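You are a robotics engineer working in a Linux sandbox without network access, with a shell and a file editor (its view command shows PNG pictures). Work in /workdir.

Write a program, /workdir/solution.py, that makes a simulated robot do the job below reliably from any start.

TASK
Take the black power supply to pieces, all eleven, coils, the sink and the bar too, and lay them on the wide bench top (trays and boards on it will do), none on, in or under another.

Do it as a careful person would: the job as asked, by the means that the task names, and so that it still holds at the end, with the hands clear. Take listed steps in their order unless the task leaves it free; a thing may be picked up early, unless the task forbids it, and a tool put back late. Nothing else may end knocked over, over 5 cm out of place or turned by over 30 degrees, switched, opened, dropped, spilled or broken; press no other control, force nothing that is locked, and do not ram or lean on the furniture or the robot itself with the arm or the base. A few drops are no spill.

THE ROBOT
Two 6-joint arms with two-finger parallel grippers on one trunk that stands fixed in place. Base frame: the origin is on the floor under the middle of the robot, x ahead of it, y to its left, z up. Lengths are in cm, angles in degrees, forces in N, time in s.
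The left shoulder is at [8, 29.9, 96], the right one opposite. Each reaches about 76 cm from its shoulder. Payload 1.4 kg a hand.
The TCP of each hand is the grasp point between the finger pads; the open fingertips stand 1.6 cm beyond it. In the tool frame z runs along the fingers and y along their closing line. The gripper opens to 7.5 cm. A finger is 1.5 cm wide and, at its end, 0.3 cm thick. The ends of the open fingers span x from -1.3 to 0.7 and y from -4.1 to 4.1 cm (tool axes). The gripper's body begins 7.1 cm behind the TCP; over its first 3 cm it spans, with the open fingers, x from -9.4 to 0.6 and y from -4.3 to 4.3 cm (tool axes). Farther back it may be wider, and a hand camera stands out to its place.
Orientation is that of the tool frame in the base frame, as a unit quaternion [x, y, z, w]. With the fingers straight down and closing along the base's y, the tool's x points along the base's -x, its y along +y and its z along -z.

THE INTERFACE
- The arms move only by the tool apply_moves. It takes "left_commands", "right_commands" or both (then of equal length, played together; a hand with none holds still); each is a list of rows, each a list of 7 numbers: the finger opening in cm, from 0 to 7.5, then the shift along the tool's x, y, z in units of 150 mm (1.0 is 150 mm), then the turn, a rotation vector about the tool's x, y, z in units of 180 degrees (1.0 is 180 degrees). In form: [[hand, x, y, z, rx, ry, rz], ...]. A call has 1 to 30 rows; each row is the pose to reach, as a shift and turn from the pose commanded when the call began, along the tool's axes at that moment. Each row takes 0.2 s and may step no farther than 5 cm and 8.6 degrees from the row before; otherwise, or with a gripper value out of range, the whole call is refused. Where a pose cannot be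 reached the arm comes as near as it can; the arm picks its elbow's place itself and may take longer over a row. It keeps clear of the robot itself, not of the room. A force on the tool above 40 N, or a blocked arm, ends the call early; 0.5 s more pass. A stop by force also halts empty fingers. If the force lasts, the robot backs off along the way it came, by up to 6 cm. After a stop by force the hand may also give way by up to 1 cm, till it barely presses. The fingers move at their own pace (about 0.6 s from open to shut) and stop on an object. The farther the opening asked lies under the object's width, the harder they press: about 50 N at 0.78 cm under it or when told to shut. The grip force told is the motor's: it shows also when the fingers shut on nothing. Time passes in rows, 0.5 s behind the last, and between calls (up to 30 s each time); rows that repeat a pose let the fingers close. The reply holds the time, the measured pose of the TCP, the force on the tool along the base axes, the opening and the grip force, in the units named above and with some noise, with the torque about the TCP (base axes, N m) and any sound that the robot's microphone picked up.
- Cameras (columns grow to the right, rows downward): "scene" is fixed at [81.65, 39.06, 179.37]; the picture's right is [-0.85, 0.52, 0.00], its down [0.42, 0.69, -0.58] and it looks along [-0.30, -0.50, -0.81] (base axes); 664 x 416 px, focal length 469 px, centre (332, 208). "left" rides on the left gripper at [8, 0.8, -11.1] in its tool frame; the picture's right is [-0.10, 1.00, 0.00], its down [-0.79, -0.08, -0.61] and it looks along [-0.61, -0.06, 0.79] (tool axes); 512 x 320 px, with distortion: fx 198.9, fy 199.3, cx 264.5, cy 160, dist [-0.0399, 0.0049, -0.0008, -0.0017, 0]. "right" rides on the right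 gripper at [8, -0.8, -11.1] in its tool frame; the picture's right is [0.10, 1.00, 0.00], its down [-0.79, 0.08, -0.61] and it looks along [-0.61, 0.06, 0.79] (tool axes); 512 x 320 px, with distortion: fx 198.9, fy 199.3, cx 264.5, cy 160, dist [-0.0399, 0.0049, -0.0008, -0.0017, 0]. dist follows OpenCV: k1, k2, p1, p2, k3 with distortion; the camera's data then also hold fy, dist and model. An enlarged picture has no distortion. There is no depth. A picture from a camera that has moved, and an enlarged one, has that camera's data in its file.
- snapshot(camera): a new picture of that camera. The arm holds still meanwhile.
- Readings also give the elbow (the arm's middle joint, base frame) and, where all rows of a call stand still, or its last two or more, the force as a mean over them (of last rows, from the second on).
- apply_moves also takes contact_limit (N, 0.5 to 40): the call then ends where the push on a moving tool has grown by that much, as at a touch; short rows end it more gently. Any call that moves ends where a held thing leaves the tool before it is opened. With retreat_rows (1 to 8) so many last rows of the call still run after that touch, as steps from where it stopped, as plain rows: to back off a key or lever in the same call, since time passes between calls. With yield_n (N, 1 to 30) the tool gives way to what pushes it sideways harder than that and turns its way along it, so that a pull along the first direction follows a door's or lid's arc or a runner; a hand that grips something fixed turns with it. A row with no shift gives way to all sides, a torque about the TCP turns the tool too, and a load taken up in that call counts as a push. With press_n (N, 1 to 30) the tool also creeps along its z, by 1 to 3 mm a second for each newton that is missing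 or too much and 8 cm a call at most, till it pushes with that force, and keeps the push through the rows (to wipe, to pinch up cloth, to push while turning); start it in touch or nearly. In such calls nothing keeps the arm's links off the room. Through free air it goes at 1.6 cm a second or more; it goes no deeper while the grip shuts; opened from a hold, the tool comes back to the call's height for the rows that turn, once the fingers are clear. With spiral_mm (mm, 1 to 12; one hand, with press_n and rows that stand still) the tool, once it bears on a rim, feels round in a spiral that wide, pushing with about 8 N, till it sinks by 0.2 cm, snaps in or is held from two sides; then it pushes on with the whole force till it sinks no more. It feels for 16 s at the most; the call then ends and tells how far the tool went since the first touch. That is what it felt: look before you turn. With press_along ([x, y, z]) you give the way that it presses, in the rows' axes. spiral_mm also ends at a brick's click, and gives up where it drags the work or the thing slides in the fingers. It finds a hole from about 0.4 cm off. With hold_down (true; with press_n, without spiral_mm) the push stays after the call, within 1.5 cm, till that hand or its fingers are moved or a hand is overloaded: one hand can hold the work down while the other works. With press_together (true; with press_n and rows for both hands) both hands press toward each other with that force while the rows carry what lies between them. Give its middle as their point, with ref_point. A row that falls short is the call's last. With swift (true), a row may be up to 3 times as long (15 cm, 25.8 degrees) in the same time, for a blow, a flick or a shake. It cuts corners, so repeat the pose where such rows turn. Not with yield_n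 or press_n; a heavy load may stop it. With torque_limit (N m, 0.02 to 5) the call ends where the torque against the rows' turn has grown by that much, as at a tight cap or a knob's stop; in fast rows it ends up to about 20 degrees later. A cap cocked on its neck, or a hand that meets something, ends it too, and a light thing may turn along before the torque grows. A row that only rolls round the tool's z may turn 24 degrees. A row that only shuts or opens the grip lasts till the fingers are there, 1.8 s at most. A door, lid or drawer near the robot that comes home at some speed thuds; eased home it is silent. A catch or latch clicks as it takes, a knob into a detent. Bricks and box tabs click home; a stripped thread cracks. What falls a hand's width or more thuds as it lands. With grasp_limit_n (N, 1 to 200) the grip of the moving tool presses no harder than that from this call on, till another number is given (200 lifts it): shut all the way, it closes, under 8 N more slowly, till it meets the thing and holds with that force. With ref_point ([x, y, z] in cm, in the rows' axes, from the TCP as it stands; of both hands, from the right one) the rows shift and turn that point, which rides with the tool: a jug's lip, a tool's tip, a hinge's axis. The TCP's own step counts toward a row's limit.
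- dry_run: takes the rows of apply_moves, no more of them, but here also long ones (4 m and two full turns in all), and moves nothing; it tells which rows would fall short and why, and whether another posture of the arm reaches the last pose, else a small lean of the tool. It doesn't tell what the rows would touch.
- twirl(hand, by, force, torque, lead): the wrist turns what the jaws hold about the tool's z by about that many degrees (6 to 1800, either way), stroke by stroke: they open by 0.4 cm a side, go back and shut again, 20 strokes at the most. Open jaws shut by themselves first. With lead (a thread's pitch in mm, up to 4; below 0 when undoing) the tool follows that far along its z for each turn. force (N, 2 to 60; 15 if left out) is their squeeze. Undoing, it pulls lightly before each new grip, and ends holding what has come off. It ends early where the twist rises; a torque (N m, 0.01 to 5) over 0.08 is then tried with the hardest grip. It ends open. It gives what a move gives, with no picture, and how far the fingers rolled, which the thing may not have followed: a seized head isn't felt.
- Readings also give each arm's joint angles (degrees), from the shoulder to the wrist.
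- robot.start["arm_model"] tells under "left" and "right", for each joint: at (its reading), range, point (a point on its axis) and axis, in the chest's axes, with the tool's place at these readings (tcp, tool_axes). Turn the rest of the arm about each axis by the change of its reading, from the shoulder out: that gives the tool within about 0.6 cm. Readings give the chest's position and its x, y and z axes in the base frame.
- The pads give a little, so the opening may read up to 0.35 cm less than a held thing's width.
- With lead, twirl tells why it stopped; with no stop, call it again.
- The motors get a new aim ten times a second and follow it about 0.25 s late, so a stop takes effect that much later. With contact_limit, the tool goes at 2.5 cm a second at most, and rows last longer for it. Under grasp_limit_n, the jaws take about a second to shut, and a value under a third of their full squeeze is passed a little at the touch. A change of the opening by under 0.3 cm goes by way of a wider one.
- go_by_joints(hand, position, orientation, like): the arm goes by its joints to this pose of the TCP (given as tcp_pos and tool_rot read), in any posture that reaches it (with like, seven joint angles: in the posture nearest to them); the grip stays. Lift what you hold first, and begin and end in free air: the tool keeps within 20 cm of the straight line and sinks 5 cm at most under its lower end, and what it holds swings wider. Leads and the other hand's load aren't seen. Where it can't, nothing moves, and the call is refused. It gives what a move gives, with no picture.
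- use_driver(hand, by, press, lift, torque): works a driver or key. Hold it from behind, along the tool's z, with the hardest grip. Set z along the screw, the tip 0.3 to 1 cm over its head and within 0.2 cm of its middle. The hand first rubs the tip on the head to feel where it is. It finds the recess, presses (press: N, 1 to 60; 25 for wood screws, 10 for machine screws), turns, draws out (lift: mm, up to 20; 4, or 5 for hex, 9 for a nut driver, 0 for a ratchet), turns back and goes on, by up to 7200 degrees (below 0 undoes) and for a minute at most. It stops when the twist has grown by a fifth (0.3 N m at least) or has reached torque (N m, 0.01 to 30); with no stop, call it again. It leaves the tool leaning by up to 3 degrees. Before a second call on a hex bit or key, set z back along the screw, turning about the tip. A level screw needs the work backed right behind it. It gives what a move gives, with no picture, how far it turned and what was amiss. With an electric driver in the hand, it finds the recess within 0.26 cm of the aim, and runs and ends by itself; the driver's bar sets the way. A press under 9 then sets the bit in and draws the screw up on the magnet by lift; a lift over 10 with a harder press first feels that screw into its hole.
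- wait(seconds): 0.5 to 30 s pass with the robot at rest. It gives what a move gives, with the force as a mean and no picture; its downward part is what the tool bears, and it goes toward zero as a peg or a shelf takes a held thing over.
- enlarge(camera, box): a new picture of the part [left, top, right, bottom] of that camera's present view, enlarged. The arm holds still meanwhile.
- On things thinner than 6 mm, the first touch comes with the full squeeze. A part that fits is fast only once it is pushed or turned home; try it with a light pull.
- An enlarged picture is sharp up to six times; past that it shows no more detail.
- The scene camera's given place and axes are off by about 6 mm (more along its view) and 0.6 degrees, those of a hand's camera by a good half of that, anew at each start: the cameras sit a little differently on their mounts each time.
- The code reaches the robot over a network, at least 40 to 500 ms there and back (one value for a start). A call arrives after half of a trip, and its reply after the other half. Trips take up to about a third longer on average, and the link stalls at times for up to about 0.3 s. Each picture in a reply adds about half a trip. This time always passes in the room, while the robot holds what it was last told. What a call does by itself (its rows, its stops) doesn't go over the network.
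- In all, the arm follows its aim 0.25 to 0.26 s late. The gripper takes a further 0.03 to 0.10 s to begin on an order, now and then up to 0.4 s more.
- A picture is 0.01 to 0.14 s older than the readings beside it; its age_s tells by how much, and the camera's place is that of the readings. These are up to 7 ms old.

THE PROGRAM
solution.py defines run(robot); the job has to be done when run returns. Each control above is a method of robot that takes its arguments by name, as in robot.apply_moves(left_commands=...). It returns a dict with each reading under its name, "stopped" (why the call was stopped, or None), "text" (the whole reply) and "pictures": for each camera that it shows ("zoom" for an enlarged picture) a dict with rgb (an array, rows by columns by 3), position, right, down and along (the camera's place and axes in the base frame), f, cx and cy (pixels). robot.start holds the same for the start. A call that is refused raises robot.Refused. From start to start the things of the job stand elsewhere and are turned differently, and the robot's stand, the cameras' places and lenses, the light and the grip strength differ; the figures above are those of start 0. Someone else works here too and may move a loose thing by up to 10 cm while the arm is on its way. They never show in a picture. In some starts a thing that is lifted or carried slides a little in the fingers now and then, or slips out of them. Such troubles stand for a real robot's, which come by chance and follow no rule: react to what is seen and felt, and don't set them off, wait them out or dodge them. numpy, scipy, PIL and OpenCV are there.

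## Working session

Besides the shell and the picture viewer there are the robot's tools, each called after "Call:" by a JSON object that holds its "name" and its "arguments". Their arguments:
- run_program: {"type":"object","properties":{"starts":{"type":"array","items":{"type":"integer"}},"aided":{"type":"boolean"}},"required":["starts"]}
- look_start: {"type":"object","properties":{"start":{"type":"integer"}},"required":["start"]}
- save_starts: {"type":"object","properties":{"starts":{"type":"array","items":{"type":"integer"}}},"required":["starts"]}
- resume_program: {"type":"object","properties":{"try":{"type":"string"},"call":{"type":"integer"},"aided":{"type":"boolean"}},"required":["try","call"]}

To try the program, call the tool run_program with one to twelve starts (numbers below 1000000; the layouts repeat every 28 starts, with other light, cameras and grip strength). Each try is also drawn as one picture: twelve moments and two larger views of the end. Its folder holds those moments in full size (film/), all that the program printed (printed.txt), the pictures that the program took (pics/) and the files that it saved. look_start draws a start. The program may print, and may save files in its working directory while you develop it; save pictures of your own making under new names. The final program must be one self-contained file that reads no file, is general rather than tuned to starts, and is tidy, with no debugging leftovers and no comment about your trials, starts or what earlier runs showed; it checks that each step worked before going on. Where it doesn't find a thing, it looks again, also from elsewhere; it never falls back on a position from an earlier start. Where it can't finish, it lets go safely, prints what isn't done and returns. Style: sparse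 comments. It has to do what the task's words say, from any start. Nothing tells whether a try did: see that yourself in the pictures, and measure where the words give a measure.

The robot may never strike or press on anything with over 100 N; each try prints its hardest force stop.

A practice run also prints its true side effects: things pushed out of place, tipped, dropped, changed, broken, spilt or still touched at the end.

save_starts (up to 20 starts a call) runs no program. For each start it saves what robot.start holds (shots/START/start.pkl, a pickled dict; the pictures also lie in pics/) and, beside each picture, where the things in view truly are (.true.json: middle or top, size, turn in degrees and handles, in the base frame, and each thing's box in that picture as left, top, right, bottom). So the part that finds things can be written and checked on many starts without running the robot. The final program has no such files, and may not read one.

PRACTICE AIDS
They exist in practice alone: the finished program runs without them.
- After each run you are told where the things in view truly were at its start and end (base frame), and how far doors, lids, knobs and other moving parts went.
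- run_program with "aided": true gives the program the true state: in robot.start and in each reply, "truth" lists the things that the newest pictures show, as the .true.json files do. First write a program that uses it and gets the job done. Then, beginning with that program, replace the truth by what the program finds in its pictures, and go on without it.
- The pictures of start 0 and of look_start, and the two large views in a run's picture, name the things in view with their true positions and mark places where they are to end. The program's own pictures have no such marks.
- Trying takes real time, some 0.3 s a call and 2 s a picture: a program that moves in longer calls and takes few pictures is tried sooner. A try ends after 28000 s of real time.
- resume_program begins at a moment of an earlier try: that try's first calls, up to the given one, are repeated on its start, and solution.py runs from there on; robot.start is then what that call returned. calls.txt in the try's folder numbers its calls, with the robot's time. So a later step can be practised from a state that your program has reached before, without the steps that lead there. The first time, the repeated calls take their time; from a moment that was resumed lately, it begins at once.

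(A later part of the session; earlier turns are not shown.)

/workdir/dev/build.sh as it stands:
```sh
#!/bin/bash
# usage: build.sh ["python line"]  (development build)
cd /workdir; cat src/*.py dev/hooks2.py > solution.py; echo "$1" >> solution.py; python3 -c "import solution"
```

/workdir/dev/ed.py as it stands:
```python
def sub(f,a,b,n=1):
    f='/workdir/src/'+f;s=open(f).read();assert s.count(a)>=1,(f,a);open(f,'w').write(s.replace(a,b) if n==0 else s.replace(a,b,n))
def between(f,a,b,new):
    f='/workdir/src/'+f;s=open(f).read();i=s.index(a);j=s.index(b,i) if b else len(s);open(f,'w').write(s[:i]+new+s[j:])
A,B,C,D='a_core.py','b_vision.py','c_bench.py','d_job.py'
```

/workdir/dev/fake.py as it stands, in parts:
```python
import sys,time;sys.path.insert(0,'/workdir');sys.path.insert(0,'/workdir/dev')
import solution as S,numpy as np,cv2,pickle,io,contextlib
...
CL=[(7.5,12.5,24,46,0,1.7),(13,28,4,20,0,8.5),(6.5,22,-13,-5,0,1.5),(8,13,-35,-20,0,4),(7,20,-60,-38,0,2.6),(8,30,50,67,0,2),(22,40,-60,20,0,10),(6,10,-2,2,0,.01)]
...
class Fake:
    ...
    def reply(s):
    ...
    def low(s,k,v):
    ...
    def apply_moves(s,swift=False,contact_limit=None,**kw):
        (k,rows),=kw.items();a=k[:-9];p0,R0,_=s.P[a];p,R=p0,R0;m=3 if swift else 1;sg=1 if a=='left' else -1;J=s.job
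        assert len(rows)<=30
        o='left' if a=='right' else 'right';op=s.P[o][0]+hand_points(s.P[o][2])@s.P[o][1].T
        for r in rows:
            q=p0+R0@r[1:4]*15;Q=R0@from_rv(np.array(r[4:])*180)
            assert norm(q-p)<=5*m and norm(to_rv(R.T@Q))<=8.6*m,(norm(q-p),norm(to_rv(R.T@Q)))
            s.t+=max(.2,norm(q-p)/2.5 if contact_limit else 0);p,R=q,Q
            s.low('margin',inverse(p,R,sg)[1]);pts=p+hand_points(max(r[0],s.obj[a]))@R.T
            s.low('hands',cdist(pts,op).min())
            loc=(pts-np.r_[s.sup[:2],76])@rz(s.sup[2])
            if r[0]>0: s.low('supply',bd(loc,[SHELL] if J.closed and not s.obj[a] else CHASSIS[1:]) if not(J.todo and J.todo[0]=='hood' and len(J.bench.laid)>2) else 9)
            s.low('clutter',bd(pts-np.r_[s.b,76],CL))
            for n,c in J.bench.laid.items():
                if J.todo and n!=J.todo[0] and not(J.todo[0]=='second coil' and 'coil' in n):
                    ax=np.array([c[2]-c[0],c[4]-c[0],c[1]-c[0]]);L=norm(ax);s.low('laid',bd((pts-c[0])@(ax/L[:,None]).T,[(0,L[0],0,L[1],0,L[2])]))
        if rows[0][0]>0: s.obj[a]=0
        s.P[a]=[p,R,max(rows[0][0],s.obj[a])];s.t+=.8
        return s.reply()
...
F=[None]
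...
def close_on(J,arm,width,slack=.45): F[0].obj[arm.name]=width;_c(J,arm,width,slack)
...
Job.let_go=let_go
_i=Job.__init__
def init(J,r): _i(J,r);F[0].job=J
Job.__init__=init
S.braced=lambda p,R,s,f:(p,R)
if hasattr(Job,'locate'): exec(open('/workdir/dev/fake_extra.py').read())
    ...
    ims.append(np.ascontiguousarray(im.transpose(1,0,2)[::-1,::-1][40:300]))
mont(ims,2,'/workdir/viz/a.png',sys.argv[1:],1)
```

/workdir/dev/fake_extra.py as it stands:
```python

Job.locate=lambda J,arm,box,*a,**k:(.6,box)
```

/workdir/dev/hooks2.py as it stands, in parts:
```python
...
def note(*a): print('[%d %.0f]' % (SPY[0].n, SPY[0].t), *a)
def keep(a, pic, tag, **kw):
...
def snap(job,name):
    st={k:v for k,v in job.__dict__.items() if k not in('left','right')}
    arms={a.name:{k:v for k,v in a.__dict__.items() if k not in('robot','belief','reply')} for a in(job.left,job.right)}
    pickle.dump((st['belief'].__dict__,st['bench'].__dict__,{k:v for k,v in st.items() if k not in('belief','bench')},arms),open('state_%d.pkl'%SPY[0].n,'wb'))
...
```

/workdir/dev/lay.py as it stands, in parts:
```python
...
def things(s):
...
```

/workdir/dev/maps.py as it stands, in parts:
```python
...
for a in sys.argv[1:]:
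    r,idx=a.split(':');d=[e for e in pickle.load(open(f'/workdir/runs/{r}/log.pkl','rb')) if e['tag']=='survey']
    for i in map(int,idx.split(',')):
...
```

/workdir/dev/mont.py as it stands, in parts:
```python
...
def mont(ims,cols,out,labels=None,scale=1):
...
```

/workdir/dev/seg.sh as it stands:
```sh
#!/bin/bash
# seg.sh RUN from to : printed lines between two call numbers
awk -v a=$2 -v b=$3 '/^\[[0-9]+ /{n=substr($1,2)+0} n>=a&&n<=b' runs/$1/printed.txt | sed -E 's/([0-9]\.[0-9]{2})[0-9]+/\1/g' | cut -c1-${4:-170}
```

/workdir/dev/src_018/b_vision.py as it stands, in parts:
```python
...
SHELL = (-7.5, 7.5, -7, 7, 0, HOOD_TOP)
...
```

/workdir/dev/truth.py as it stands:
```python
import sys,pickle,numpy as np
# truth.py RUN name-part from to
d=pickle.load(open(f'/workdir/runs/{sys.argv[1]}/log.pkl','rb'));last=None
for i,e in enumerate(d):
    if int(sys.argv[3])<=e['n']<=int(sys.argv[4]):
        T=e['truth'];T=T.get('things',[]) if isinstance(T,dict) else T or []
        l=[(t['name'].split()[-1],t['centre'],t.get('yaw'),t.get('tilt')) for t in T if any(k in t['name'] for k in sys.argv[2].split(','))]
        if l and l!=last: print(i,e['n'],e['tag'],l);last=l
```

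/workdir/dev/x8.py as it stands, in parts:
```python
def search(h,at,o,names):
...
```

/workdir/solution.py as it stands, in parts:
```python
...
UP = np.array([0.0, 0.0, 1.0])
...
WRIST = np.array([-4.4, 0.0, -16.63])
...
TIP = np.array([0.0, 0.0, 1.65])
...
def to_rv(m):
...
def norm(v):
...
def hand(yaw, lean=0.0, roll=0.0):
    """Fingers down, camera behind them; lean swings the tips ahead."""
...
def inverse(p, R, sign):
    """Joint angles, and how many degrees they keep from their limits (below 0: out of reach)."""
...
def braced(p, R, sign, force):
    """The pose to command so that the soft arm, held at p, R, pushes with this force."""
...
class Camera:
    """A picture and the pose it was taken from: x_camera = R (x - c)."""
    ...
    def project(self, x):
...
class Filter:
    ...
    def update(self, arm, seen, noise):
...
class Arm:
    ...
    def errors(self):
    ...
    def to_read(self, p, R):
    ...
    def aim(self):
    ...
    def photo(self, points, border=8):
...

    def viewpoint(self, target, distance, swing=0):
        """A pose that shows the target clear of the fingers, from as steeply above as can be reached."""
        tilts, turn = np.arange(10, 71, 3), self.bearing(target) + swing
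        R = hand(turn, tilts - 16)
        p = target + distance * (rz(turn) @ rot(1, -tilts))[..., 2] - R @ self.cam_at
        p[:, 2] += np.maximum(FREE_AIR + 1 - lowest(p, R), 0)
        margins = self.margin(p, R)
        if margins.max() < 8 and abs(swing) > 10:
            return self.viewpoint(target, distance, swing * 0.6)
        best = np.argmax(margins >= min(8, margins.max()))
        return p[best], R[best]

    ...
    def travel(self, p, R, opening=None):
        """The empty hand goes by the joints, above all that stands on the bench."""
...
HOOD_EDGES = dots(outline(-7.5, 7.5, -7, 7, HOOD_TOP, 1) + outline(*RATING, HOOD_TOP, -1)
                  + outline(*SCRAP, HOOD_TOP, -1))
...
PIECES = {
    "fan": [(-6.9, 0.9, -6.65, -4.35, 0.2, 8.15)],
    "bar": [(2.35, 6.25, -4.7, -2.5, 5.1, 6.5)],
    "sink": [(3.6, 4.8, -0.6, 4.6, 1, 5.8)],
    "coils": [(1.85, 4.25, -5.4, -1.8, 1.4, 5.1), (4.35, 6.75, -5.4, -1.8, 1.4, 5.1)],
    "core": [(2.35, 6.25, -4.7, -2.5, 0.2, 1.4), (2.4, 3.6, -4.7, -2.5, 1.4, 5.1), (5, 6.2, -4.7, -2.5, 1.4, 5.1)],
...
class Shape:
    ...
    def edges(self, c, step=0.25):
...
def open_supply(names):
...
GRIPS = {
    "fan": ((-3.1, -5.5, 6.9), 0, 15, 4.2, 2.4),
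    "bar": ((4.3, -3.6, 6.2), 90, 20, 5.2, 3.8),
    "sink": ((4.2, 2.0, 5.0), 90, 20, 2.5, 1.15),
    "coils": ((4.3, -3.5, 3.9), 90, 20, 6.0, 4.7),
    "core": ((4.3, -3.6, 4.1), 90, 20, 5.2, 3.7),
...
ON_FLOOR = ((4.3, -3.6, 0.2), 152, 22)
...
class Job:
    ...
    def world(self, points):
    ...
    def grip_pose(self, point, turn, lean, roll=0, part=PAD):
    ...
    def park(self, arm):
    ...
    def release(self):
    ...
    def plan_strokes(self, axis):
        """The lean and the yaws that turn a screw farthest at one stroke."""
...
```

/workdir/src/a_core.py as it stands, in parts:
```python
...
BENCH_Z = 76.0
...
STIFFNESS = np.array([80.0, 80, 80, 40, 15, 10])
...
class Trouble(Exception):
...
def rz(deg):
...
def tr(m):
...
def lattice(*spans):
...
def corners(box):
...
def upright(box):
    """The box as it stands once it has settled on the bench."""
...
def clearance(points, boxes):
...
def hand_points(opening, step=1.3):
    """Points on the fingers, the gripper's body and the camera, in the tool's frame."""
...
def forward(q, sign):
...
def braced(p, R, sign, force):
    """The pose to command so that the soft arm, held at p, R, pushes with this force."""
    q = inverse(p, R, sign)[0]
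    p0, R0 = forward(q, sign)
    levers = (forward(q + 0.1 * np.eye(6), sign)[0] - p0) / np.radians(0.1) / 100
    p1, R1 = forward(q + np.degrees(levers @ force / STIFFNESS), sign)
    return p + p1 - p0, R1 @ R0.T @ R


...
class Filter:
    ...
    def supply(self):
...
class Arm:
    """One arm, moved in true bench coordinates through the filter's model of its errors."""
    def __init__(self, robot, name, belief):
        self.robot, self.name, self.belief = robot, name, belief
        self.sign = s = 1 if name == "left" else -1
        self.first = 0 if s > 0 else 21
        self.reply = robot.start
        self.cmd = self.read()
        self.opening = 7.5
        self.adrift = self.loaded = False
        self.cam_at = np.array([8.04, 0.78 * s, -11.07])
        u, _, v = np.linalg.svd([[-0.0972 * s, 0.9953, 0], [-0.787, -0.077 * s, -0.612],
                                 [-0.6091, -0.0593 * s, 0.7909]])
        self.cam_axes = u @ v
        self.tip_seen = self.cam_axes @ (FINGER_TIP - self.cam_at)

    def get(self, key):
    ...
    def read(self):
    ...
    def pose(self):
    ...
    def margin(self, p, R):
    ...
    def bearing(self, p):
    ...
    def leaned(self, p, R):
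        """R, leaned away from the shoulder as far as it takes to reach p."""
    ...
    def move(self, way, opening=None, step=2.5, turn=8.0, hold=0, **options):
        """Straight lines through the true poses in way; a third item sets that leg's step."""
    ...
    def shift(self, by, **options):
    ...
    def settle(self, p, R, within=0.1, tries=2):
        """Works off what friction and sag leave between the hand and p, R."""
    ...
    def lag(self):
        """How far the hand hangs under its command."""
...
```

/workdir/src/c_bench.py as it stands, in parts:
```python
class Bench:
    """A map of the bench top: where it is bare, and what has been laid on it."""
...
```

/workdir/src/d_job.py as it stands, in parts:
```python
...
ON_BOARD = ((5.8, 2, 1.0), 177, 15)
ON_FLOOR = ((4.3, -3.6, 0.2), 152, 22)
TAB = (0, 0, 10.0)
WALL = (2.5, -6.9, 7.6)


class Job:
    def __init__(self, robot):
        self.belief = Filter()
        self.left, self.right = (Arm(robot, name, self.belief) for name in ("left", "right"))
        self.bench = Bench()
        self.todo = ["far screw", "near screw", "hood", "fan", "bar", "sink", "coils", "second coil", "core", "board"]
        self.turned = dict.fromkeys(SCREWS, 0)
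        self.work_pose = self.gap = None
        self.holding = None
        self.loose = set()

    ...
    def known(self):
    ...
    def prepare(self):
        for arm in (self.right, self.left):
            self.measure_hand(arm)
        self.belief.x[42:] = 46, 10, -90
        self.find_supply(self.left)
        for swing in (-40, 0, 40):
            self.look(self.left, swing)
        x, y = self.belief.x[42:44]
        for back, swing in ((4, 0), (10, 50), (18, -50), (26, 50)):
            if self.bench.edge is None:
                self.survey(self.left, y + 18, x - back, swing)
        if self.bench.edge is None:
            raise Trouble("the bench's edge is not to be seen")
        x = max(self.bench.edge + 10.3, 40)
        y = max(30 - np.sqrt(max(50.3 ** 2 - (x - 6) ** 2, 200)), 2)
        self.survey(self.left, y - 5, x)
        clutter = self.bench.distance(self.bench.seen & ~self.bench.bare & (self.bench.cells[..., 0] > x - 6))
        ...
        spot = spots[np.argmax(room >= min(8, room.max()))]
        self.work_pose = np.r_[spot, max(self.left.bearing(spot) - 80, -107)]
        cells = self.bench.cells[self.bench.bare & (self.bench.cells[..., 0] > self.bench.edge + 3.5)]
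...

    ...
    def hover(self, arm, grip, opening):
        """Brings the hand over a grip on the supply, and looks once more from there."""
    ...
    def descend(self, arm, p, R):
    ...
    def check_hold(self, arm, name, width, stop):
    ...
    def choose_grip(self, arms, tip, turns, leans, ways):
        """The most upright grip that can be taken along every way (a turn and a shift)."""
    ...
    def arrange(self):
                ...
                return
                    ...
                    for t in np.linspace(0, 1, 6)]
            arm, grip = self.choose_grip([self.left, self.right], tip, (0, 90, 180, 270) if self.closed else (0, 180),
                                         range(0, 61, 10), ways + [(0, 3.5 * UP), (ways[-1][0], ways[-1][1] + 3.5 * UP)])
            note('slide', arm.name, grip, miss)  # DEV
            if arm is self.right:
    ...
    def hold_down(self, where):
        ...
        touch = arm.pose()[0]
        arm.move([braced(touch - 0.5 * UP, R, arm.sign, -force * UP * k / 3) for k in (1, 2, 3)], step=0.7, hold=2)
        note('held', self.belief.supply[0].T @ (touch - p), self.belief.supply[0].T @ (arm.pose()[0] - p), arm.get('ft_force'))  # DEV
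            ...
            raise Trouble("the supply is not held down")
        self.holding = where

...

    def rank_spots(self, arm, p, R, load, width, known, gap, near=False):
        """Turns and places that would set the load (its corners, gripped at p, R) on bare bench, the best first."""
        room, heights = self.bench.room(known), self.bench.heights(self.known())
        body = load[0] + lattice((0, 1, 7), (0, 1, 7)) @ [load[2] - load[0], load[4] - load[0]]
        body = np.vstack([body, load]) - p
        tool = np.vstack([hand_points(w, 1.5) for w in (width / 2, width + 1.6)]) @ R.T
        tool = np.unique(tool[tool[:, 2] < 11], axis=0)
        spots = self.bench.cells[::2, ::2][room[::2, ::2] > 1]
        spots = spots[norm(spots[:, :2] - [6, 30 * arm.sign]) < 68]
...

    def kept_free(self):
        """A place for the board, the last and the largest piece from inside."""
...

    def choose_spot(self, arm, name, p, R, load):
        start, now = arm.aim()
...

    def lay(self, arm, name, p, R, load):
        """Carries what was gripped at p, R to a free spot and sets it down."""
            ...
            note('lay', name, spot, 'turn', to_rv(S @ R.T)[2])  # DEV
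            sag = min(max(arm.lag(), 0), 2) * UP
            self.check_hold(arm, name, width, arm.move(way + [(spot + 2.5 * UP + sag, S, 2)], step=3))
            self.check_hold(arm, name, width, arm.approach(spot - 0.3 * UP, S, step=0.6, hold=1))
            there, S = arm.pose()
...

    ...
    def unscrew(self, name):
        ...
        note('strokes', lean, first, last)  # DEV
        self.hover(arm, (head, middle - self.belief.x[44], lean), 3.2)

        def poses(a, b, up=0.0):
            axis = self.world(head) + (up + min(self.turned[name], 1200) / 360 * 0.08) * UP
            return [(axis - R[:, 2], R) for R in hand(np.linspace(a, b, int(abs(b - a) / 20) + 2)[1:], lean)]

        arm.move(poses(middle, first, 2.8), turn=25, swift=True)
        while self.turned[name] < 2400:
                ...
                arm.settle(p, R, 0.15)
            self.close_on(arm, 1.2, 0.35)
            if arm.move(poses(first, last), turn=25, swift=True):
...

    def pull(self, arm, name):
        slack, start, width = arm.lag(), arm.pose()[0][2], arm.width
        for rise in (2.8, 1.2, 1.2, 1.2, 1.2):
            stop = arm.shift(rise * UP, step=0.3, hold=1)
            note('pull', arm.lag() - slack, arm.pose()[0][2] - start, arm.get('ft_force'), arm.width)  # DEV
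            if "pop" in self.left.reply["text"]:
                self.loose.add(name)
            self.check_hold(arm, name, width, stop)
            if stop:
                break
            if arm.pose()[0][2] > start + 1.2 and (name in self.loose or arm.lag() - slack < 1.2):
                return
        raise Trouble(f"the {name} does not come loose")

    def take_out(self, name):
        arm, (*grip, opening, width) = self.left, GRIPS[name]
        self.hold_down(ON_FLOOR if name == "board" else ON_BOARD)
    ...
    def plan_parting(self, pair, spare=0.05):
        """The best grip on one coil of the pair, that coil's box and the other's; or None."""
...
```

```bash
cd /workdir && cat >> dev/hooks2.py <<'EOF'
WATCH=None
_play=Arm.play
def play(self,ps,Rs,opening=None,**o):
    if not(WATCH and self.opening==0 and opening is None and self.width>.1): return _play(self,ps,Rs,opening,**o)
    for i in range(0,len(ps),5):
        s=_play(self,ps[i:i+5],Rs[i:i+5],None,**o);r=self.reply;T=self.robot.snapshot(camera=self.name).get('truth');T=T.get('things',[]) if isinstance(T,dict) else T
        p,R=self.pose()
        note('w',self.width,p,[(np.array(t['centre'])-p,t['yaw'],t['tilt']) for t in T if WATCH in t['name']])
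        if s: return s
Arm.play=play
EOF
dev/build.sh "HALT=('slipped',);STOP='bar';WATCH='dusty';RESUME='/workdir/runs/019_start21/state_180.pkl'"
```

```text
(no output)
```

Call:
{"name": "resume_program", "arguments": {"try": "019_start21", "call": 180, "aided": true}}

```text
start 21: the program ran to its end; ended at 341 s after 62 calls; force stops 0; side effects: none; picture: runs/020_start21/film.png
truly, at the start (base frame, cm): wide bench top top [60.0, -7.0, 76.0], turned -90.0 degrees; black supply chassis middle [56.0, 15.0, 80.1], turned -103.0 degrees; dusty supply fan middle [51.3, 19.2, 80.2], turned -103.0 degrees; black supply hood middle [56.0, 15.0, 81.4], turned -103.0 degrees; brass hood screw middle [63.1, 18.5, 84.9], turned -103.0 degrees; brass hood screw middle [48.8, 11.5, 84.9], turned -103.0 degrees
truly, at the end (base frame, cm): wide bench top top [60.0, -7.0, 76.0], turned -90.0 degrees; black supply chassis middle [48.7, 3.2, 80.1], turned -104.0 degrees; supply circuit board middle [50.6, 2.7, 78.7], turned -104.0 degrees; comb heat sink middle [49.6, -1.3, 79.4], turned -104.0 degrees; dusty supply fan middle [62.7, 49.1, 77.2], turned -20.0 degrees; leaved steel core middle [44.1, 0.0, 78.8], turned -104.0 degrees; taped choke coil middle [44.4, 1.2, 79.3], turned -104.0 degrees; taped choke coil middle [43.8, -1.2, 79.3], turned -104.0 degrees; leaved steel bar middle [44.1, 0.0, 81.9], turned -104.0 degrees; black supply hood middle [52.3, -52.3, 81.1], turned -176.0 degrees; brass hood screw middle [55.5, 50.8, 77.1], turned -56.0 degrees; brass hood screw middle [50.5, 52.2, 77.1], turned 167.0 degrees; scrap scale tare button middle [70.4, 46.0, 77.9], slid to -0.0 (shut 0.0, open 0.2); dust brush middle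 [70.0, 28.0, 76.8], turned -86.0 degrees; pliers middle [75.4, -17.8, 76.8], turned -15.0 degrees; thumb screw middle [74.2, 10.0, 84.9], turned -90.0 degrees
truly, parts that move: supply rocker switch turns from -11 (shut) to 11 (open) degrees: -11 at the start, -11 to -11 on the way, -11 at the end; supply fan wheel turns from 0 (shut) to 360 (open) degrees: 0 at the start, 0 to 0 on the way, 0 at the end; scrap scale tare button slides from 0 (shut) to 2 (open) mm: -0 at the start, -0 to -0 on the way, -0 at the end
, 1)]
[45 323] w 2.41 [54.05 45.74 89.83] [(array([ 6.75, -0.64, -9.23]), -31.0, 8)]
[46 324] >> stopped in row 2 (left hand): the held thing left the tool; the commanded pose is now the measured one
[47 324] w 0.0 [53.85 45.74 88.16] [(array([  8.85,   3.36, -10.96]), -20.0, 90)]
[47 324] TROUBLE the fan slipped ['step:1272', 'take_out:1200', 'lay:1067', 'check_hold:915'] w 0.0 0.0
[62 340] end
```

```bash
cd /workdir && dev/seg.sh 020_start21 20 47 150
```

```text
[21 300] sight l score 0.60 share 0.64 surprise 6.0 [-0.    0.28  0.06]
[28 308] >> heard: pop
[29 308] w 2.41 [43.55  7.97 84.48] [(array([ 0.55, -0.37, -3.58]), -104.0, 1)]
[31 310] w 2.41 [43.32  8.3  85.59] [(array([ 0.38, -0.5 , -3.59]), -104.0, 1)]
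[33 311] w 2.41 [43.31  8.26 85.61] [(array([ 0.39, -0.46, -3.61]), -104.0, 1)]
[33 311] pull 0.97 1.84 [-0.4  0.6 -1.2] 2.41
[35 313] w 2.41 [43.41  8.15 89.66] [(array([ 0.49, -0.45, -3.66]), -104.0, 1)]
[37 314] w 2.41 [43.53  8.06 93.21] [(array([ 0.47, -0.46, -3.61]), -104.0, 1)]
[37 314] lay fan [54.   46.   83.56] turn 80.0
[39 318] w 2.41 [46.43 18.39 93.2 ] [(array([ 0.67, -0.79, -3.5 ]), -83.0, 1)]
[41 319] w 2.41 [49.32 29.19 93.45] [(array([ 1.08, -0.79, -3.25]), -61.0, 0)]
[43 321] w 2.41 [52.17 39.47 93.47] [(array([ 1.33, -0.77, -3.17]), -38.0, 1)]
[45 323] w 2.41 [54.05 45.74 89.83] [(array([ 6.75, -0.64, -9.23]), -31.0, 8)]
[46 324] >> stopped in row 2 (left hand): the held thing left the tool; the commanded pose is now the measured one
[47 324] w 0.0 [53.85 45.74 88.16] [(array([  8.85,   3.36, -10.96]), -20.0, 90)]
[47 324] TROUBLE the fan slipped ['step:1272', 'take_out:1200', 'lay:1067', 'check_hold:915'] w 0.0 0.0
```

```bash
cd /workdir && cat > dev/downs.py <<'EOF'
import glob,re,sys
for f in sorted(sum((glob.glob(f'/workdir/runs/{r}_*/printed.txt') for r in sys.argv[1:]),[])):
    o=[];n=None
    for l in open(f):
        m=re.search(r'\] lay (.*?) \[',l)
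        if m: n=m.group(1)
        m=re.search(r'\] down \[(.*?)\]',l)
        if m:
            z=float(m.group(1).split()[2]);o.append(f'{n}:{z:.1f}' if abs(z)>.35 else '.')
    print(f.split('/')[-2],' '.join(o))
EOF
python3 dev/downs.py 018 019 | grep ":"; python3 dev/truth.py 019_start18 "black supply chassis,circuit board" 330 372; dev/seg.sh 019_start18 342 351;  dev/seg.sh 019_start9 316 324; grep -h "held \[" runs/019_*/printed.txt | cut -c1-90 | awk 'NR%3==0' | head -14
```

```text
019_start18 . . hood:1.0 hood:0.9 . . . . . .
019_start22 far screw:-0.5 . . fan:1.5 fan:1.4 . . . . .
019_start5 . . . fan:0.7 . . . . . .
019_start8 far screw:-0.4 . hood:0.4
47 340 sight [('chassis', [52.5, 14.1, 80.1], -96.0, 0), ('board', [54.5, 13.9, 78.7], -96.0, 0)]
50 352 survey [('chassis', [52.9, 14.4, 80.1], -96.0, 0), ('board', [54.8, 14.2, 78.7], -96.0, 0)]
[343 593] sight r score 0.57 share 0.72 surprise 148.7 [1.62 1.49 0.13]
[346 599] sight r score 0.49 share 0.62 surprise 15.8 [ 0.18 -0.23  0.01]
[350 610] >> stopped in row 26 (right hand): the arm was blocked (hand on something outside); the commanded pose is now the measured one
[350 610] held [-0.23  0.16  0.18] [-0.55  0.33  0.14] [0.  0.7 0.8]
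[317 539] sight r score 0.57 share 0.58 surprise 8.2 [ 0.08 -0.42  0.1 ]
[323 551] >> stopped in row 20 (right hand): the arm was blocked (hand on something outside); the commanded pose is now the measured one
[323 551] held [-0.13  0.18  0.35] [-0.64  0.27  0.92] [ 0.8  0.3 -0.3]
[332 618] held [-1.4   0.61  1.83] [-1.39  0.13  1.84] [-0.6  0.8  0.6]
[399 751] held [-1.34  0.6   1.69] [-1.39  0.11  1.58] [ 0.  -0.5  0.4]
[175 306] held [-0.09  0.14  0.23] [-0.19  0.14 -0.2 ] [-1.2 -2.4 13.4]
[337 610] held [ 4.16 -2.41  3.9 ] [ 4.36 -2.41  3.68] [ 0.7 -0.4  2.2]
[392 702] held [ 4.14 -2.29  3.9 ] [ 4.14 -2.28  3.9 ] [-0.2 -0.8  1.9]
[188 315] held [-0.23  0.24  0.16] [-0.31  0.19 -0.31] [-1.5 -3.4 13.3]
[267 447] held [-0.18  0.18  0.15] [-0.24  0.41 -0.24] [-1.7 -1.5 14.6]
[192 291] held [-0.19  0.07  0.22] [-0.17  0.22 -0.26] [-2.4 -1.  13.2]
[229 332] held [-0.15  0.17  0.22] [-0.17  0.27 -0.13] [-2.1 -2.4 13.2]
[351 576] held [-0.31  0.16  0.3 ] [-0.07 -0.08 -0.26] [-0.7  0.4 12.2]
[329 647] held [-0.31  0.1   0.41] [ 0.57 -0.52 -0.03] [0.1 0.7 9.9]
[323 551] held [-0.13  0.18  0.35] [-0.64  0.27  0.92] [ 0.8  0.3 -0.3]
```

```bash
cd /workdir && dev/build.sh "" && cat > /tmp/t.py <<'EOF'
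import sys;sys.path.insert(0,'/workdir')
import solution as S,pickle,glob
from solution import *
class R: start=pickle.load(open('/workdir/shots/0/start.pkl','rb'))
for r,n,row in (('019_start18',368,26),('019_start22',339,23),('019_start9',340,20),('019_start9',423,19),('019_start25',None,0),('019_start13',None,0),('019_start4',None,0),('019_start1',300,0),('019_start5',294,0)):
    fs=sorted(glob.glob(f'/workdir/runs/{r}/state_*.pkl'),key=lambda f:int(f.split('_')[-1][:-4]));f=f'/workdir/runs/{r}/state_{n}.pkl' if n else fs[-1]
    J=Job(R);J.belief.__dict__.update(pickle.load(open(f,'rb'))[0]);a=J.right
    p,Q=J.grip_pose(ON_FLOOR[0],152,55,90,TIP);q0=inverse(*a.to_read(p,Q),-1)[0]
    o=[braced(p-.5*UP,Q,-1,-22*UP*k/3) for k in(1,2,3)]
    rows=np.cumsum([int(norm(b[0]-a_[0])/.7)+1 for a_,b in zip([(p-.3*UP,Q)]+o,o)])
    print(r,J.belief.x[42:],'blocked row',row,rows,'off',norm(o[-1][0]-p).round(1),'dq',inverse(*a.to_read(*o[-1]),-1)[0]-q0,'q',q0.round(),'wrist',(a.to_read(p,Q)[0]+Q@WRIST).round())
EOF
python3 /tmp/t.py
```

```text
019_start18 [ 54.42  13.95 -93.29] blocked row 26 [ 8 16 24] off 15.6 dq [-0.2   9.74  4.72  4.61  5.69 -5.34] q [ 31.  59.  91. -19.  67.  71.] wrist [46. -5. 86.]
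019_start22 [ 51.46  11.78 -97.42] blocked row 23 [ 7 14 21] off 14.3 dq [-0.04  8.98  4.72  4.68  4.67 -4.66] q [ 33.  53. 105. -33.  73.  78.] wrist [43. -7. 87.]
019_start9 [  48.44    4.63 -105.57] blocked row 20 [ 6 12 18] off 12.0 dq [-0.05  8.07  3.94  4.82  4.06 -4.73] q [ 29.  46. 127. -44.  74.  78.] wrist [ 37. -13.  86.]
019_start9 [  48.3     4.01 -106.29] blocked row 19 [ 6 12 18] off 11.8 dq [-0.06  8.04  3.87  4.81  4.02 -4.72] q [ 28.  46. 128. -45.  75.  79.] wrist [ 36. -13.  86.]
019_start25 [  48.62    3.87 -103.25] blocked row 0 [ 6 12 18] off 11.7 dq [-0.01  7.86  3.86  4.73  4.6  -4.71] q [ 27.  46. 126. -42.  73.  77.] wrist [ 38. -14.  86.]
019_start13 [  43.57    3.53 -104.24] blocked row 0 [ 6 11 16] off 10.5 dq [ 0.32  7.82  3.29  4.51  3.74 -4.08] q [ 35.  41. 140. -59.  80.  78.] wrist [ 32. -12.  88.]
019_start4 [  40.53    2.39 -104.19] blocked row 0 [ 5 10 15] off 9.5 dq [ 0.09  7.25  2.93  4.63  3.76 -4.6 ] q [ 33.  40. 146. -63.  77.  81.] wrist [ 30. -14.  88.]
019_start1 [  38.91    1.5  -106.86] blocked row 0 [ 5 10 15] off 9.1 dq [ 0.1   7.89  2.49  4.12  3.19 -4.35] q [ 36.  40. 155. -72.  80.  87.] wrist [ 26. -15.  88.]
019_start5 [  39.48    3.07 -105.74] blocked row 0 [ 5 10 15] off 9.6 dq [ 0.21  7.48  2.79  4.74  3.09 -4.28] q [ 38.  41. 148. -65.  83.  84.] wrist [ 28. -13.  87.]
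```

```bash
cd /workdir && cat > /tmp/t.py <<'EOF'
import sys;sys.path.insert(0,'/workdir')
import solution as S,pickle,glob
from solution import *
class R: start=pickle.load(open('/workdir/shots/0/start.pkl','rb'))
for r,n in (('019_start26',41),('019_start4',42)):
    J=Job(R);st=pickle.load(open(f'/workdir/runs/{r}/state_{n}.pkl','rb'));J.belief.__dict__.update(st[0]);a=J.left;a.__dict__.update(st[3]['left'])
    ax=J.world([-5,6.2,9.45]);l,f,la=J.plan_strokes(ax);Q=hand(f,l);p=ax-Q[:,2]
    print(r,ax,l,f,la,a.errors[:6],'cmd',a.aim()[0]-p,to_rv(a.aim()[1]@Q.T),inverse(*a.cmd,1))
    for up in(0,2.8): print(inverse(*a.to_read(p+up*UP,Q),1))
EOF
python3 /tmp/t.py; sed -n 34,42p runs/019_start26/calls.txt | tr '\n' ';'; dev/seg.sh 019_start26 28 41;  dev/seg.sh 019_start4 86 104 | grep -v sight
```

```text
019_start26 [47.43  5.41 85.45] 15 -140.6944119991831 74.3055880008169 [ 0.13  0.33  0.08  3.68  0.01 -1.02] cmd [-1.95  1.23  0.09] [2.73 4.59 0.4 ] (array([  30.09,   55.28,   47.84,   83.8 ,   75.03, -109.9 ]), np.float64(4.195193781263029))
(array([  30.17,   55.4 ,   47.43,   78.81,   75.02, -110.14]), np.float64(7.859634162875508))
(array([  30.12,   56.38,   39.21,   86.06,   75.02, -110.2 ]), np.float64(1.9445482234061728))
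019_start4 [47.68  5.54 85.45] 15 -140.40961254053977 74.59038745946023 [ 0.14  0.26  0.36  3.21  0.05 -1.5 ] cmd [-2.21  1.11 -0.17] [3.07 5.1  0.13] (array([  30.15,   56.3 ,   47.05,   84.49,   75.3 , -109.26]), np.float64(3.5092324721662465))
(array([  29.93,   56.07,   46.63,   79.27,   75.25, -109.56]), np.float64(8.437498610442134))
(array([  29.89,   57.07,   38.38,   86.53,   75.26, -109.6 ]), np.float64(1.465675043087458))
34 57.9 s enlarge;35 61.3 s apply_moves;36 61.7 s enlarge;37 64.2 s apply_moves;38 65.3 s apply_moves;39 66.5 s apply_moves;40 67.9 s apply_moves;41 70.5 s apply_moves;42 72.2 s apply_moves;[32 54] sight l score 0.86 share 0.92 surprise 2.9 [ 0.41 -0.08 -0.15]
[34 58] strokes 15 -140.49 74.50
[36 61] sight l score 0.35 share 0.89 surprise 5.7 [-0.13  0.07 -0.01]
[41 70] TROUBLE something is in the hand's way ['step:1268', 'unscrew:1115', 'descend:906'] w 3.24 7.5
far screw: something is in the hand's way
[87 122] ===== far screw [  40.11    2.66 -104.58]
[91 128] strokes 15 -140.19 74.80
```

```bash
cd /workdir && cat > dev/ov.py <<'EOF'
import sys;sys.path.insert(0,'/workdir');sys.path.insert(0,'/workdir/dev')
from solution import *;from mont import mont;import pickle
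# ov.py cols scale RUN:n,n ... : fitted model over the sight pictures (by call number)
ims=[];lab=[]
for a in sys.argv[3:]:
    r,ns=a.split(':');d=pickle.load(open(f'/workdir/runs/{r}/log.pkl','rb'))
    for n in map(int,ns.split(',')):
        e=[e for e in d if e['n']==n][0];cam=Camera(e['pic'],*e['seen'])
        m=HOOD_EDGES if 'hood' in e['todo'] else open_supply([k for k in PIECES if k in e['todo']]).edges(cam.c)
        im=cv2.resize(e['pic']['rgb'][...,::-1],None,fx=1.5,fy=1.5,interpolation=cv2.INTER_CUBIC)
        for u in cam.project(m[0]): cv2.circle(im,tuple(np.round((u+.5)*1.5-.5).astype(int)),1,(0,0,255),-1)
        ims.append(im);lab.append(f'{r} {n}')
mont(ims,int(sys.argv[1]),'/workdir/viz/a.png',lab,float(sys.argv[2]))
EOF
dev/seg.sh 019_start18 325 358 | grep -E "sight|slide|===|lay"; python3 dev/ov.py 2 1 019_start18:343,346 019_start22:326,328
```

```text
[331 564] lay core [63.   41.   80.83] turn 19.86
[335 574] ===== board [ 54.52  13.35 -93.79]
[340 586] sight l score 0.60 share 0.65 surprise 3.7 [0.11 0.58 0.08]
[343 593] sight r score 0.57 share 0.72 surprise 148.7 [1.62 1.49 0.13]
[346 599] sight r score 0.49 share 0.62 surprise 15.8 [ 0.18 -0.23  0.01]
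[354 614] sight l score 0.59 share 0.64 surprise 162.7 [-1.88 -0.28  0.1 ]
[356 616] sight l score 0.45 share 0.58 surprise 14.1 [ 0.33 -0.28 -0.17]
```

View /workdir/viz/a.png

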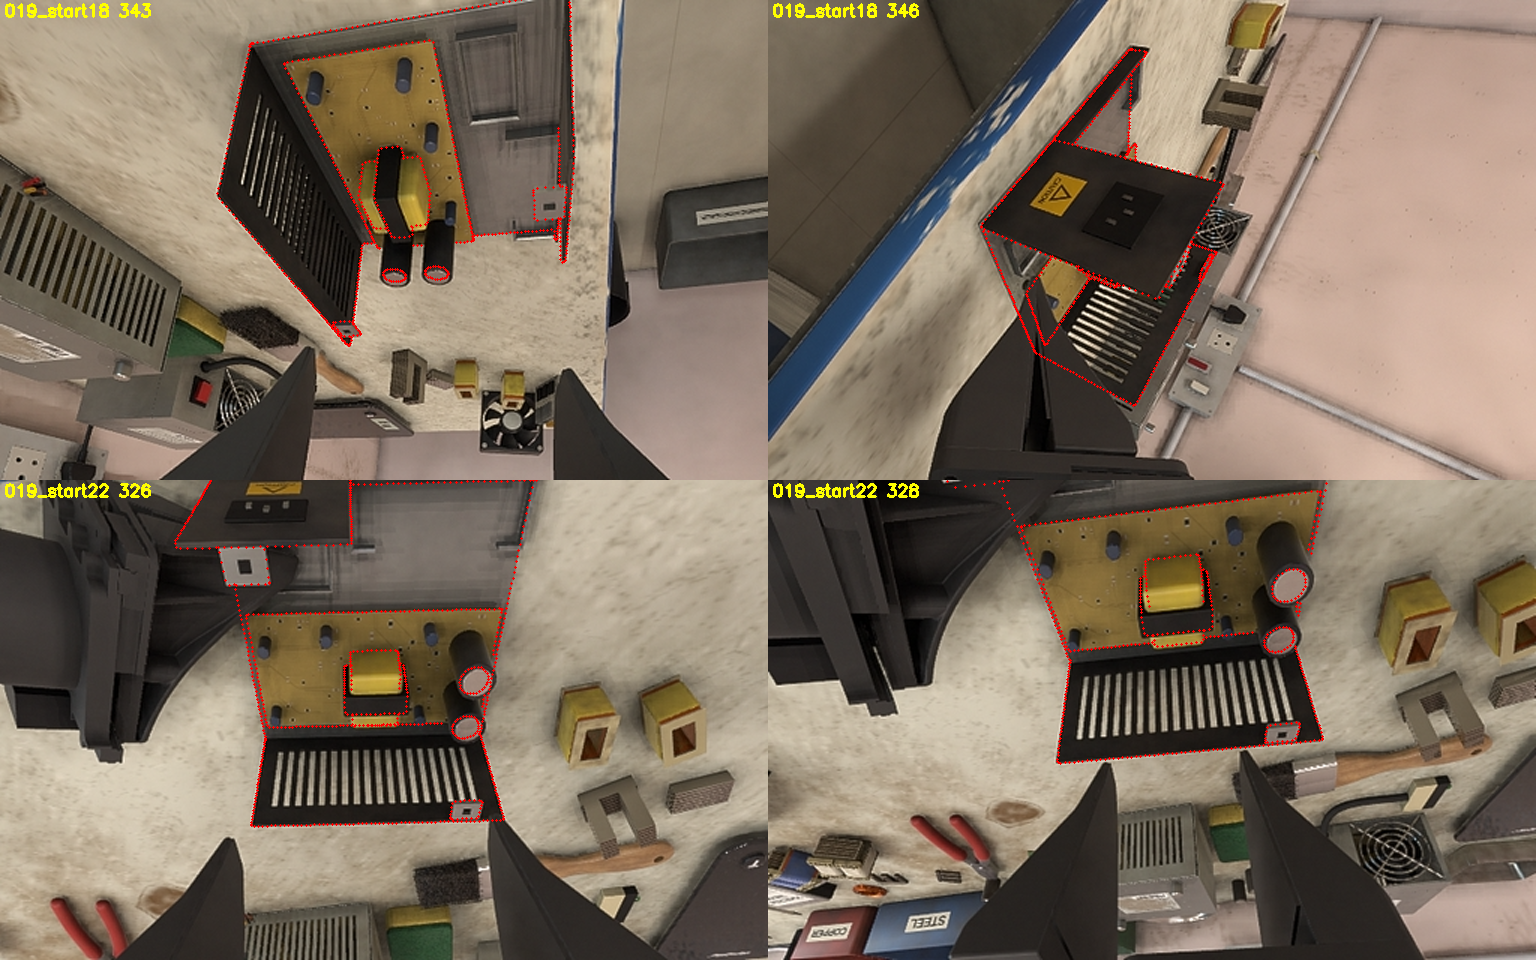

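```bash
cd /workdir && cat > /tmp/e5.py <<'EOF'
import sys;sys.path.insert(0,'/workdir/dev')
from ed import *
sub(A,'''    p1, R1 = forward(q + np.degrees(levers @ force / STIFFNESS), sign)
''','''    give = np.degrees(levers @ force / STIFFNESS)
    p1, R1 = forward(q + give / max(1, np.abs(give).max() / MOST_GIVE), sign)
''')
sub(A,"FLIP = ","MOST_GIVE = 7.0\nFLIP = ")
sub(A,"        self.adrift = self.loaded = False\n","        self.adrift = self.loaded = False\n        self.other = None\n")
sub(A,'''            if stop:
                return stop
''','''            if stop:
                if self.other.name + " hand" in stop:
                    self.other.reply, self.other.adrift = self.reply, True
                    self.other.cmd = self.other.read()
                return stop
''')
sub(D,"        self.bench = Bench()\n","        self.left.other, self.right.other = self.right, self.left\n        self.bench = Bench()\n")
sub(D,"ON_FLOOR = ((4.3, -3.6, 0.2), 152, 22)","ON_FLOOR = ((4.3, -3.25, 0.2), 152, 22)")
sub(D,"WALL = (2.5, -6.9, 7.6)","WALL = (2.5, -6.9, 7.7)")
sub(D,"x = max(self.bench.edge + 10.3, 40)","x = max(self.bench.edge + 10.3, 42)")
sub(D,"max(self.left.bearing(spot) - 80, -107)]","max(self.left.bearing(spot) - 80, -100)]")
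sub(D,'''            arm, grip = self.choose_grip([self.left, self.right], tip, (0, 90, 180, 270) if self.closed else (0, 180),
                                         range(0, 61, 10), ways + [(0, 3.5 * UP), (ways[-1][0], ways[-1][1] + 3.5 * UP)])
''','''            above = [(a, by + 3.5 * UP) for a, by in (ways[0], ways[-1])]
            arm, grip = self.choose_grip([self.left, self.right], tip, range(0, 360, 90 if self.closed else 180),
                                         range(0 if self.closed else 20, 61, 10), ways + above)
''')
between(D,"        arm.move([braced(touch","        self.holding = where",'''        pressed = braced(touch - 0.5 * UP, R, arm.sign, -force * UP)
        stop = arm.move([braced(touch - 0.5 * UP, R, arm.sign, -7 * UP), pressed], step=0.7, hold=2)
        note('held', self.belief.supply[0].T @ (touch - p), self.belief.supply[0].T @ (arm.pose()[0] - p), arm.get('ft_force'))  # DEV
        if stop or norm(arm.pose()[0] - p) > 1.3:
            raise Trouble("the supply is not held down")
''')
sub(D,'''        self.hover(arm, (head, middle - self.belief.x[44], lean), 3.2)
''','''        self.descend(arm, *self.hover(arm, (head, middle - self.belief.x[44], lean), 3.2))
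''')
sub(D,'''        def poses(a, b, up=0.0):
            axis = self.world(head) + (up + min(self.turned[name], 1200) / 360 * 0.08) * UP''','''        def poses(a, b):
            axis = self.world(head) + min(self.turned[name], 1200) / 360 * 0.08 * UP''')
between(D,"        arm.move(poses(middle, first, 2.8)","            self.close_on(arm, 1.2, 0.35)",'''        arm.move(poses(middle, first), turn=25, swift=True)
        while self.turned[name] < 2400:
            arm.settle(*poses(first, first)[0], 0.15)
''')
between(D,"    def pull(","    def take_out(",'''    def pull(self, arm, name):
        start, slack, width = arm.pose(), arm.lag(), arm.width
        for rise in (2.8, 1.2, 1.2, 1.2, 1.2, 1.2):
            stop = arm.shift(rise * UP, step=0.3, hold=1)
            note('pull', arm.lag() - slack, arm.pose()[0][2] - start[0][2], arm.get('ft_force'), arm.width)  # DEV
            if "pop" in arm.reply["text"]:
                self.loose.add(name)
            if stop and "right hand" in stop:
                self.holding = "near"
            self.check_hold(arm, name, width, stop)
            if arm.pose()[0][2] > start[0][2] + 1.2 and (name in self.loose or arm.lag() - slack < 1.2):
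                return
        arm.move([start], step=0.5)
        raise Trouble(f"the {name} does not come loose")

''')
# low carry
between(D,"    def rank_spots(","        spots = self.bench.cells[::2",'''    def rank_spots(self, arm, p, R, load, width, known, gap, near=False):
        """Turns and places that would set the load (its corners, gripped at p, R) on bare bench, the best first."""
        room, heights = self.bench.room(known), self.bench.heights(self.known())
        body, tool = carried_points(p, R, load, width)
''')
sub(D,"class Job:",'''def carried_points(p, R, load, width):
    """Points of the load and of the lower part of the hand, from the TCP."""
    body = load[0] + lattice((0, 1, 7), (0, 1, 7)) @ [load[2] - load[0], load[4] - load[0]]
    tool = np.vstack([hand_points(w, 1.5) for w in (width / 2, width + 1.6)]) @ R.T
    return np.vstack([body, load]) - p, np.unique(tool[tool[:, 2] < 11], axis=0)


class Job:''')
between(D,"    def choose_spot(","    def lay(",'''    def carry_way(self, arm, points, spot, S):
        """Poses from where the hand is to above the spot, as low as the things on the way allow."""
        (start, now), heights = arm.pose(), self.bench.heights(self.known())
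        rest, t = to_rv(S @ now.T)[2], np.linspace(0, 1, 25)
        ps, Rs = start + t[:, None] * (spot - start) * [1, 1, 0], rz((t - 1) * rest) @ S
        at = ps[:, None] + points @ tr(Rs)
        floor = np.maximum(self.bench.at(heights, at) + 1.5, BENCH_Z + 3)
        room = np.minimum.accumulate((at[..., 2] - floor).min(1)[::-1])[::-1]
        ps[:, 2] -= np.maximum(np.r_[0, 0, 0, room[:-3]], 0)
        return [(q, arm.leaned(q, T)) for q, T in zip(ps[3::3], Rs[3::3])]

    def choose_spot(self, arm, name, p, R, load):
        gap = 4 if name == "hood" else self.gap
        points = np.vstack(carried_points(p, R, load, arm.width)) @ R
        for kept in (self.kept_free() if arm is self.left else [], []):
            spots = self.rank_spots(arm, p, R, load, arm.width, self.known() + kept, gap, name == "board")
            for T, spot in spots[:600:6]:
                way = self.carry_way(arm, points, spot, T @ R)
                if min(arm.margin(q, S) for q, S in way) > 0 and (
                        name != "coils" or self.plan_parting(upright(spot + (load - p) @ T.T), 0.4)):
                    return way, spot, T @ R
        raise Trouble("there is no room on the bench")

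''')
sub(D,'''            self.check_hold(arm, name, width, arm.move(way + [(spot + 2.5 * UP + sag, S, 2)], step=3))
''','''            way = [(q + sag, T) for q, T in way + [(spot + 2.5 * UP, S)]]
            self.check_hold(arm, name, width, arm.move(way, step=2.5))
''')
sub(D,"min(max(arm.lag(), 0), 2) * UP","np.clip(arm.lag(), 0, 3) * UP")
EOF
python3 /tmp/e5.py && python3 - <<'EOF'
s=open('/workdir/dev/fake.py').read()
if 'descend' not in s:
    s=s.replace("S.braced=lambda","_d=Job.descend\ndef descend(J,arm,p,R): F[0].low('descend',min(arm.margin(p+k*UP,R) for k in(0,2.8)));_d(J,arm,p,R)\nJob.descend=descend\nS.braced=lambda")
    s=s.replace("            s.low('clutter'","            if s.obj[a] and getattr(J,a).loaded and hasattr(s,'load'):\n                L=p+s.load@R.T;L=L[0]+lattice((0,1,7),(0,1,7),(0,1,2))@[L[2]-L[0],L[4]-L[0],L[1]-L[0]]\n                if L[:,2].min()>77: s.low('load',min(clearance(L+0*UP,[c for c in J.known()[1:]+[corners(b)+np.r_[s.b,76] for b in CL]+[J.world(corners(SHELL))]])+0,9))\n            s.low('clutter'")
    s=s.replace("_i=Job.__init__","_y=Job.lay\ndef lay(J,arm,name,p,R,load): F[0].load=(load-p)@R;r=_y(J,arm,name,p,R,load);del F[0].load;return r\nJob.lay=lay\n_i=Job.__init__")
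    s=s.replace("for k,v in a.__dict__","for k,v in a.__dict__")
    open('/workdir/dev/fake.py','w').write(s)
s=open('/workdir/dev/hooks2.py').read().replace("('robot','belief','reply')","('robot','belief','reply','other')");open('/workdir/dev/hooks2.py','w').write(s)
EOF
dev/build.sh "HALT=('slipped',)"; (python3 dev/fake.py 4 18 7 > /tmp/f1.txt &  python3 dev/fake.py 22 17 16 > /tmp/f2.txt; wait); cat /tmp/f1.txt /tmp/f2.txt | tr -d "'" | cut -c1-330
```

```text
4 [ 45. -12.] t 468 cpu 50 [] {margin: (1.7, far screw, 47), hands: (2.5, coils, 160), supply: (0.3, near screw, 59), clutter: (2.1, fan, 115), descend: (18.9, far screw, 24), load: (1.4, board, 215), laid: (0.7, second coil, 171)} []
18 [65.  3.] t 480 cpu 46 [] {margin: (3.5, sink, 157), hands: (2.5, coils, 172), supply: (0.2, far screw, 31), clutter: (8.1, second coil, 188), descend: (16.8, sink, 157), load: (1.2, sink, 163), laid: (1.0, second coil, 183)} []
7 [45.  3.] t 474 cpu 37 [] {margin: (1.7, far screw, 47), hands: (2.5, coils, 160), supply: (0.3, near screw, 59), clutter: (2.7, fan, 115), descend: (18.9, far screw, 24), load: (1.4, board, 215), laid: (1.3, second coil, 172)} []
22 [ 65. -12.] t 453 cpu 93 [] {margin: (3.2, far screw, 52), hands: (2.5, coils, 164), supply: (0.2, far screw, 23), clutter: (6.1, second coil, 180), descend: (15.4, sink, 149), load: (1.4, board, 219), laid: (0.7, second coil, 175)} []
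17 [60. -7.] t 466 cpu 38 [] {margin: (1.4, sink, 150), hands: (2.5, coils, 164), supply: (0.2, far screw, 19), clutter: (6.9, bar, 144), descend: (1.4, sink, 149), load: (1.4, board, 219), laid: (1.4, coils, 170)} []
16 [ 50. -12.] t 474 cpu 35 [] {margin: (2.2, far screw, 51), hands: (2.5, coils, 164), supply: (0.2, far screw, 27), clutter: (3.6, far screw, 54), descend: (23.8, sink, 149), load: (1.4, board, 219), laid: (1.2, second coil, 175)} []
```

```bash
cd /workdir && cat > /tmp/e6.py <<'EOF'
import sys;sys.path.insert(0,'/workdir/dev')
from ed import *
sub(A,"def viewpoint(self, target, distance, swing=0):","def viewpoint(self, target, distance, swing=0, tilt=10):")
sub(A,"np.arange(10, 71, 3)","np.arange(tilt, 71, 3)")
sub(A,"return self.viewpoint(target, distance, swing * 0.6)","return self.viewpoint(target, distance, swing * 0.75, tilt)")
EOF
python3 /tmp/e6.py; cat >> dev/hooks2.py <<'EOF'
DROPS={};DR={};JOB=[None]
_play2=Arm.play
def play2(self,ps,Rs,opening=None,**o):
    J=JOB[0];name=J.todo[0] if J.todo else None
    if not(name in DR and self.opening==0 and opening is None and self.width>.1 and (self.loaded or name in J.loose) and self is not(J.right if J.holding else None)): return _play2(self,ps,Rs,opening,**o)
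    L=np.cumsum(norm(np.diff(np.vstack([self.cmd[0],ps]),axis=0)))
    if L[-1]<DR[name]: DR[name]-=L[-1];return _play2(self,ps,Rs,opening,**o)
    k=int(np.argmax(L>=DR.pop(name)))+1
    _play2(self,ps[:k],Rs[:k],None,**o);note('DROP',name,self.pose()[0]);self.grip(self.width+1.3,3);self.grip(0)
    return 'the held thing left the tool'
Arm.play=play2
_init2=Job.__init__
def init2(self,robot):
    T=robot.start.get('truth');T=T.get('things',[]) if isinstance(T,dict) else T or []
    _init2(self,robot);JOB[0]=self
    for t in T:
        if t['name']=='black supply hood': DR.update(DROPS.get(tuple(t['centre'][:2]),{}))
    DR.update(DROPS.get('all',{}))
Job.__init__=init2
VIEWS=((-65,33),(0,10),(50,28))
def views(J,a,tag,t=None):
    t=J.world(3*UP) if t is None else t
    for sw,ti in (VIEWS if a is J.left else ((35,30),)):
        a.travel(*a.viewpoint(t,28,sw,ti),7.5);keep(a,a.photo(t+corners((-10,10,-10,10,-3,5)),5).pic,tag,todo=list(J.todo))
_hover=Job.hover;BEFORE=False
def hover(J,arm,grip,opening):
    if BEFORE and J.todo[0] in DR and J.todo[0] in GRIPS and J.holding: views(J,arm,'before')
    return _hover(J,arm,grip,opening)
Job.hover=hover
def halt(J):
    try:
        a=J.left if J.todo[0]!='hood' else J.right;here=a.pose()[0]*[1,1,0]+78*UP
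        a.grip(a.width+1.5);a.loaded=False
        if a is J.right: views(J,a,'stray');J.park(a)
        views(J,J.left,'stray')
        if norm((here-J.world(3*UP))[:2])>9 and a is J.left: views(J,a,'stray2',here)
        if a is J.left: J.park(J.left);J.release();views(J,J.right,'stray');J.park(J.right)
        snap(J,'')
    except Exception as e: traceback.print_exc(file=__import__('sys').stdout)
EOF
cat > dev/drops.py <<'EOF'
import sys;sys.path.insert(0,'/workdir/dev')
from lay import things
print('DROPS='+repr({tuple(things(s)['black supply hood'][0]['centre'][:2]):d for s,d in eval(sys.argv[1]).items()}))
EOF
dev/build.sh "HALT=('slipped',);BEFORE=True;$(python3 dev/drops.py "{22:{'board':9},18:{'board':5},1:{'board':13},2:{'fan':4},6:{'fan':11},11:{'hood':7},12:{'hood':17},14:{'bar':4},15:{'sink':7},17:{'coils':8},20:{'core':8},26:{'coils':3}}")"; tail -1 solution.py | cut -c1-150
```

```text
HALT=('slipped',);BEFORE=True;DROPS={(52.6, 10.7): {'board': 9}, (53.8, 22.9): {'board': 5}, (43.9, 5.4): {'board': 13}, (45.1, 5.7): {'fan': 4}, (47.
```

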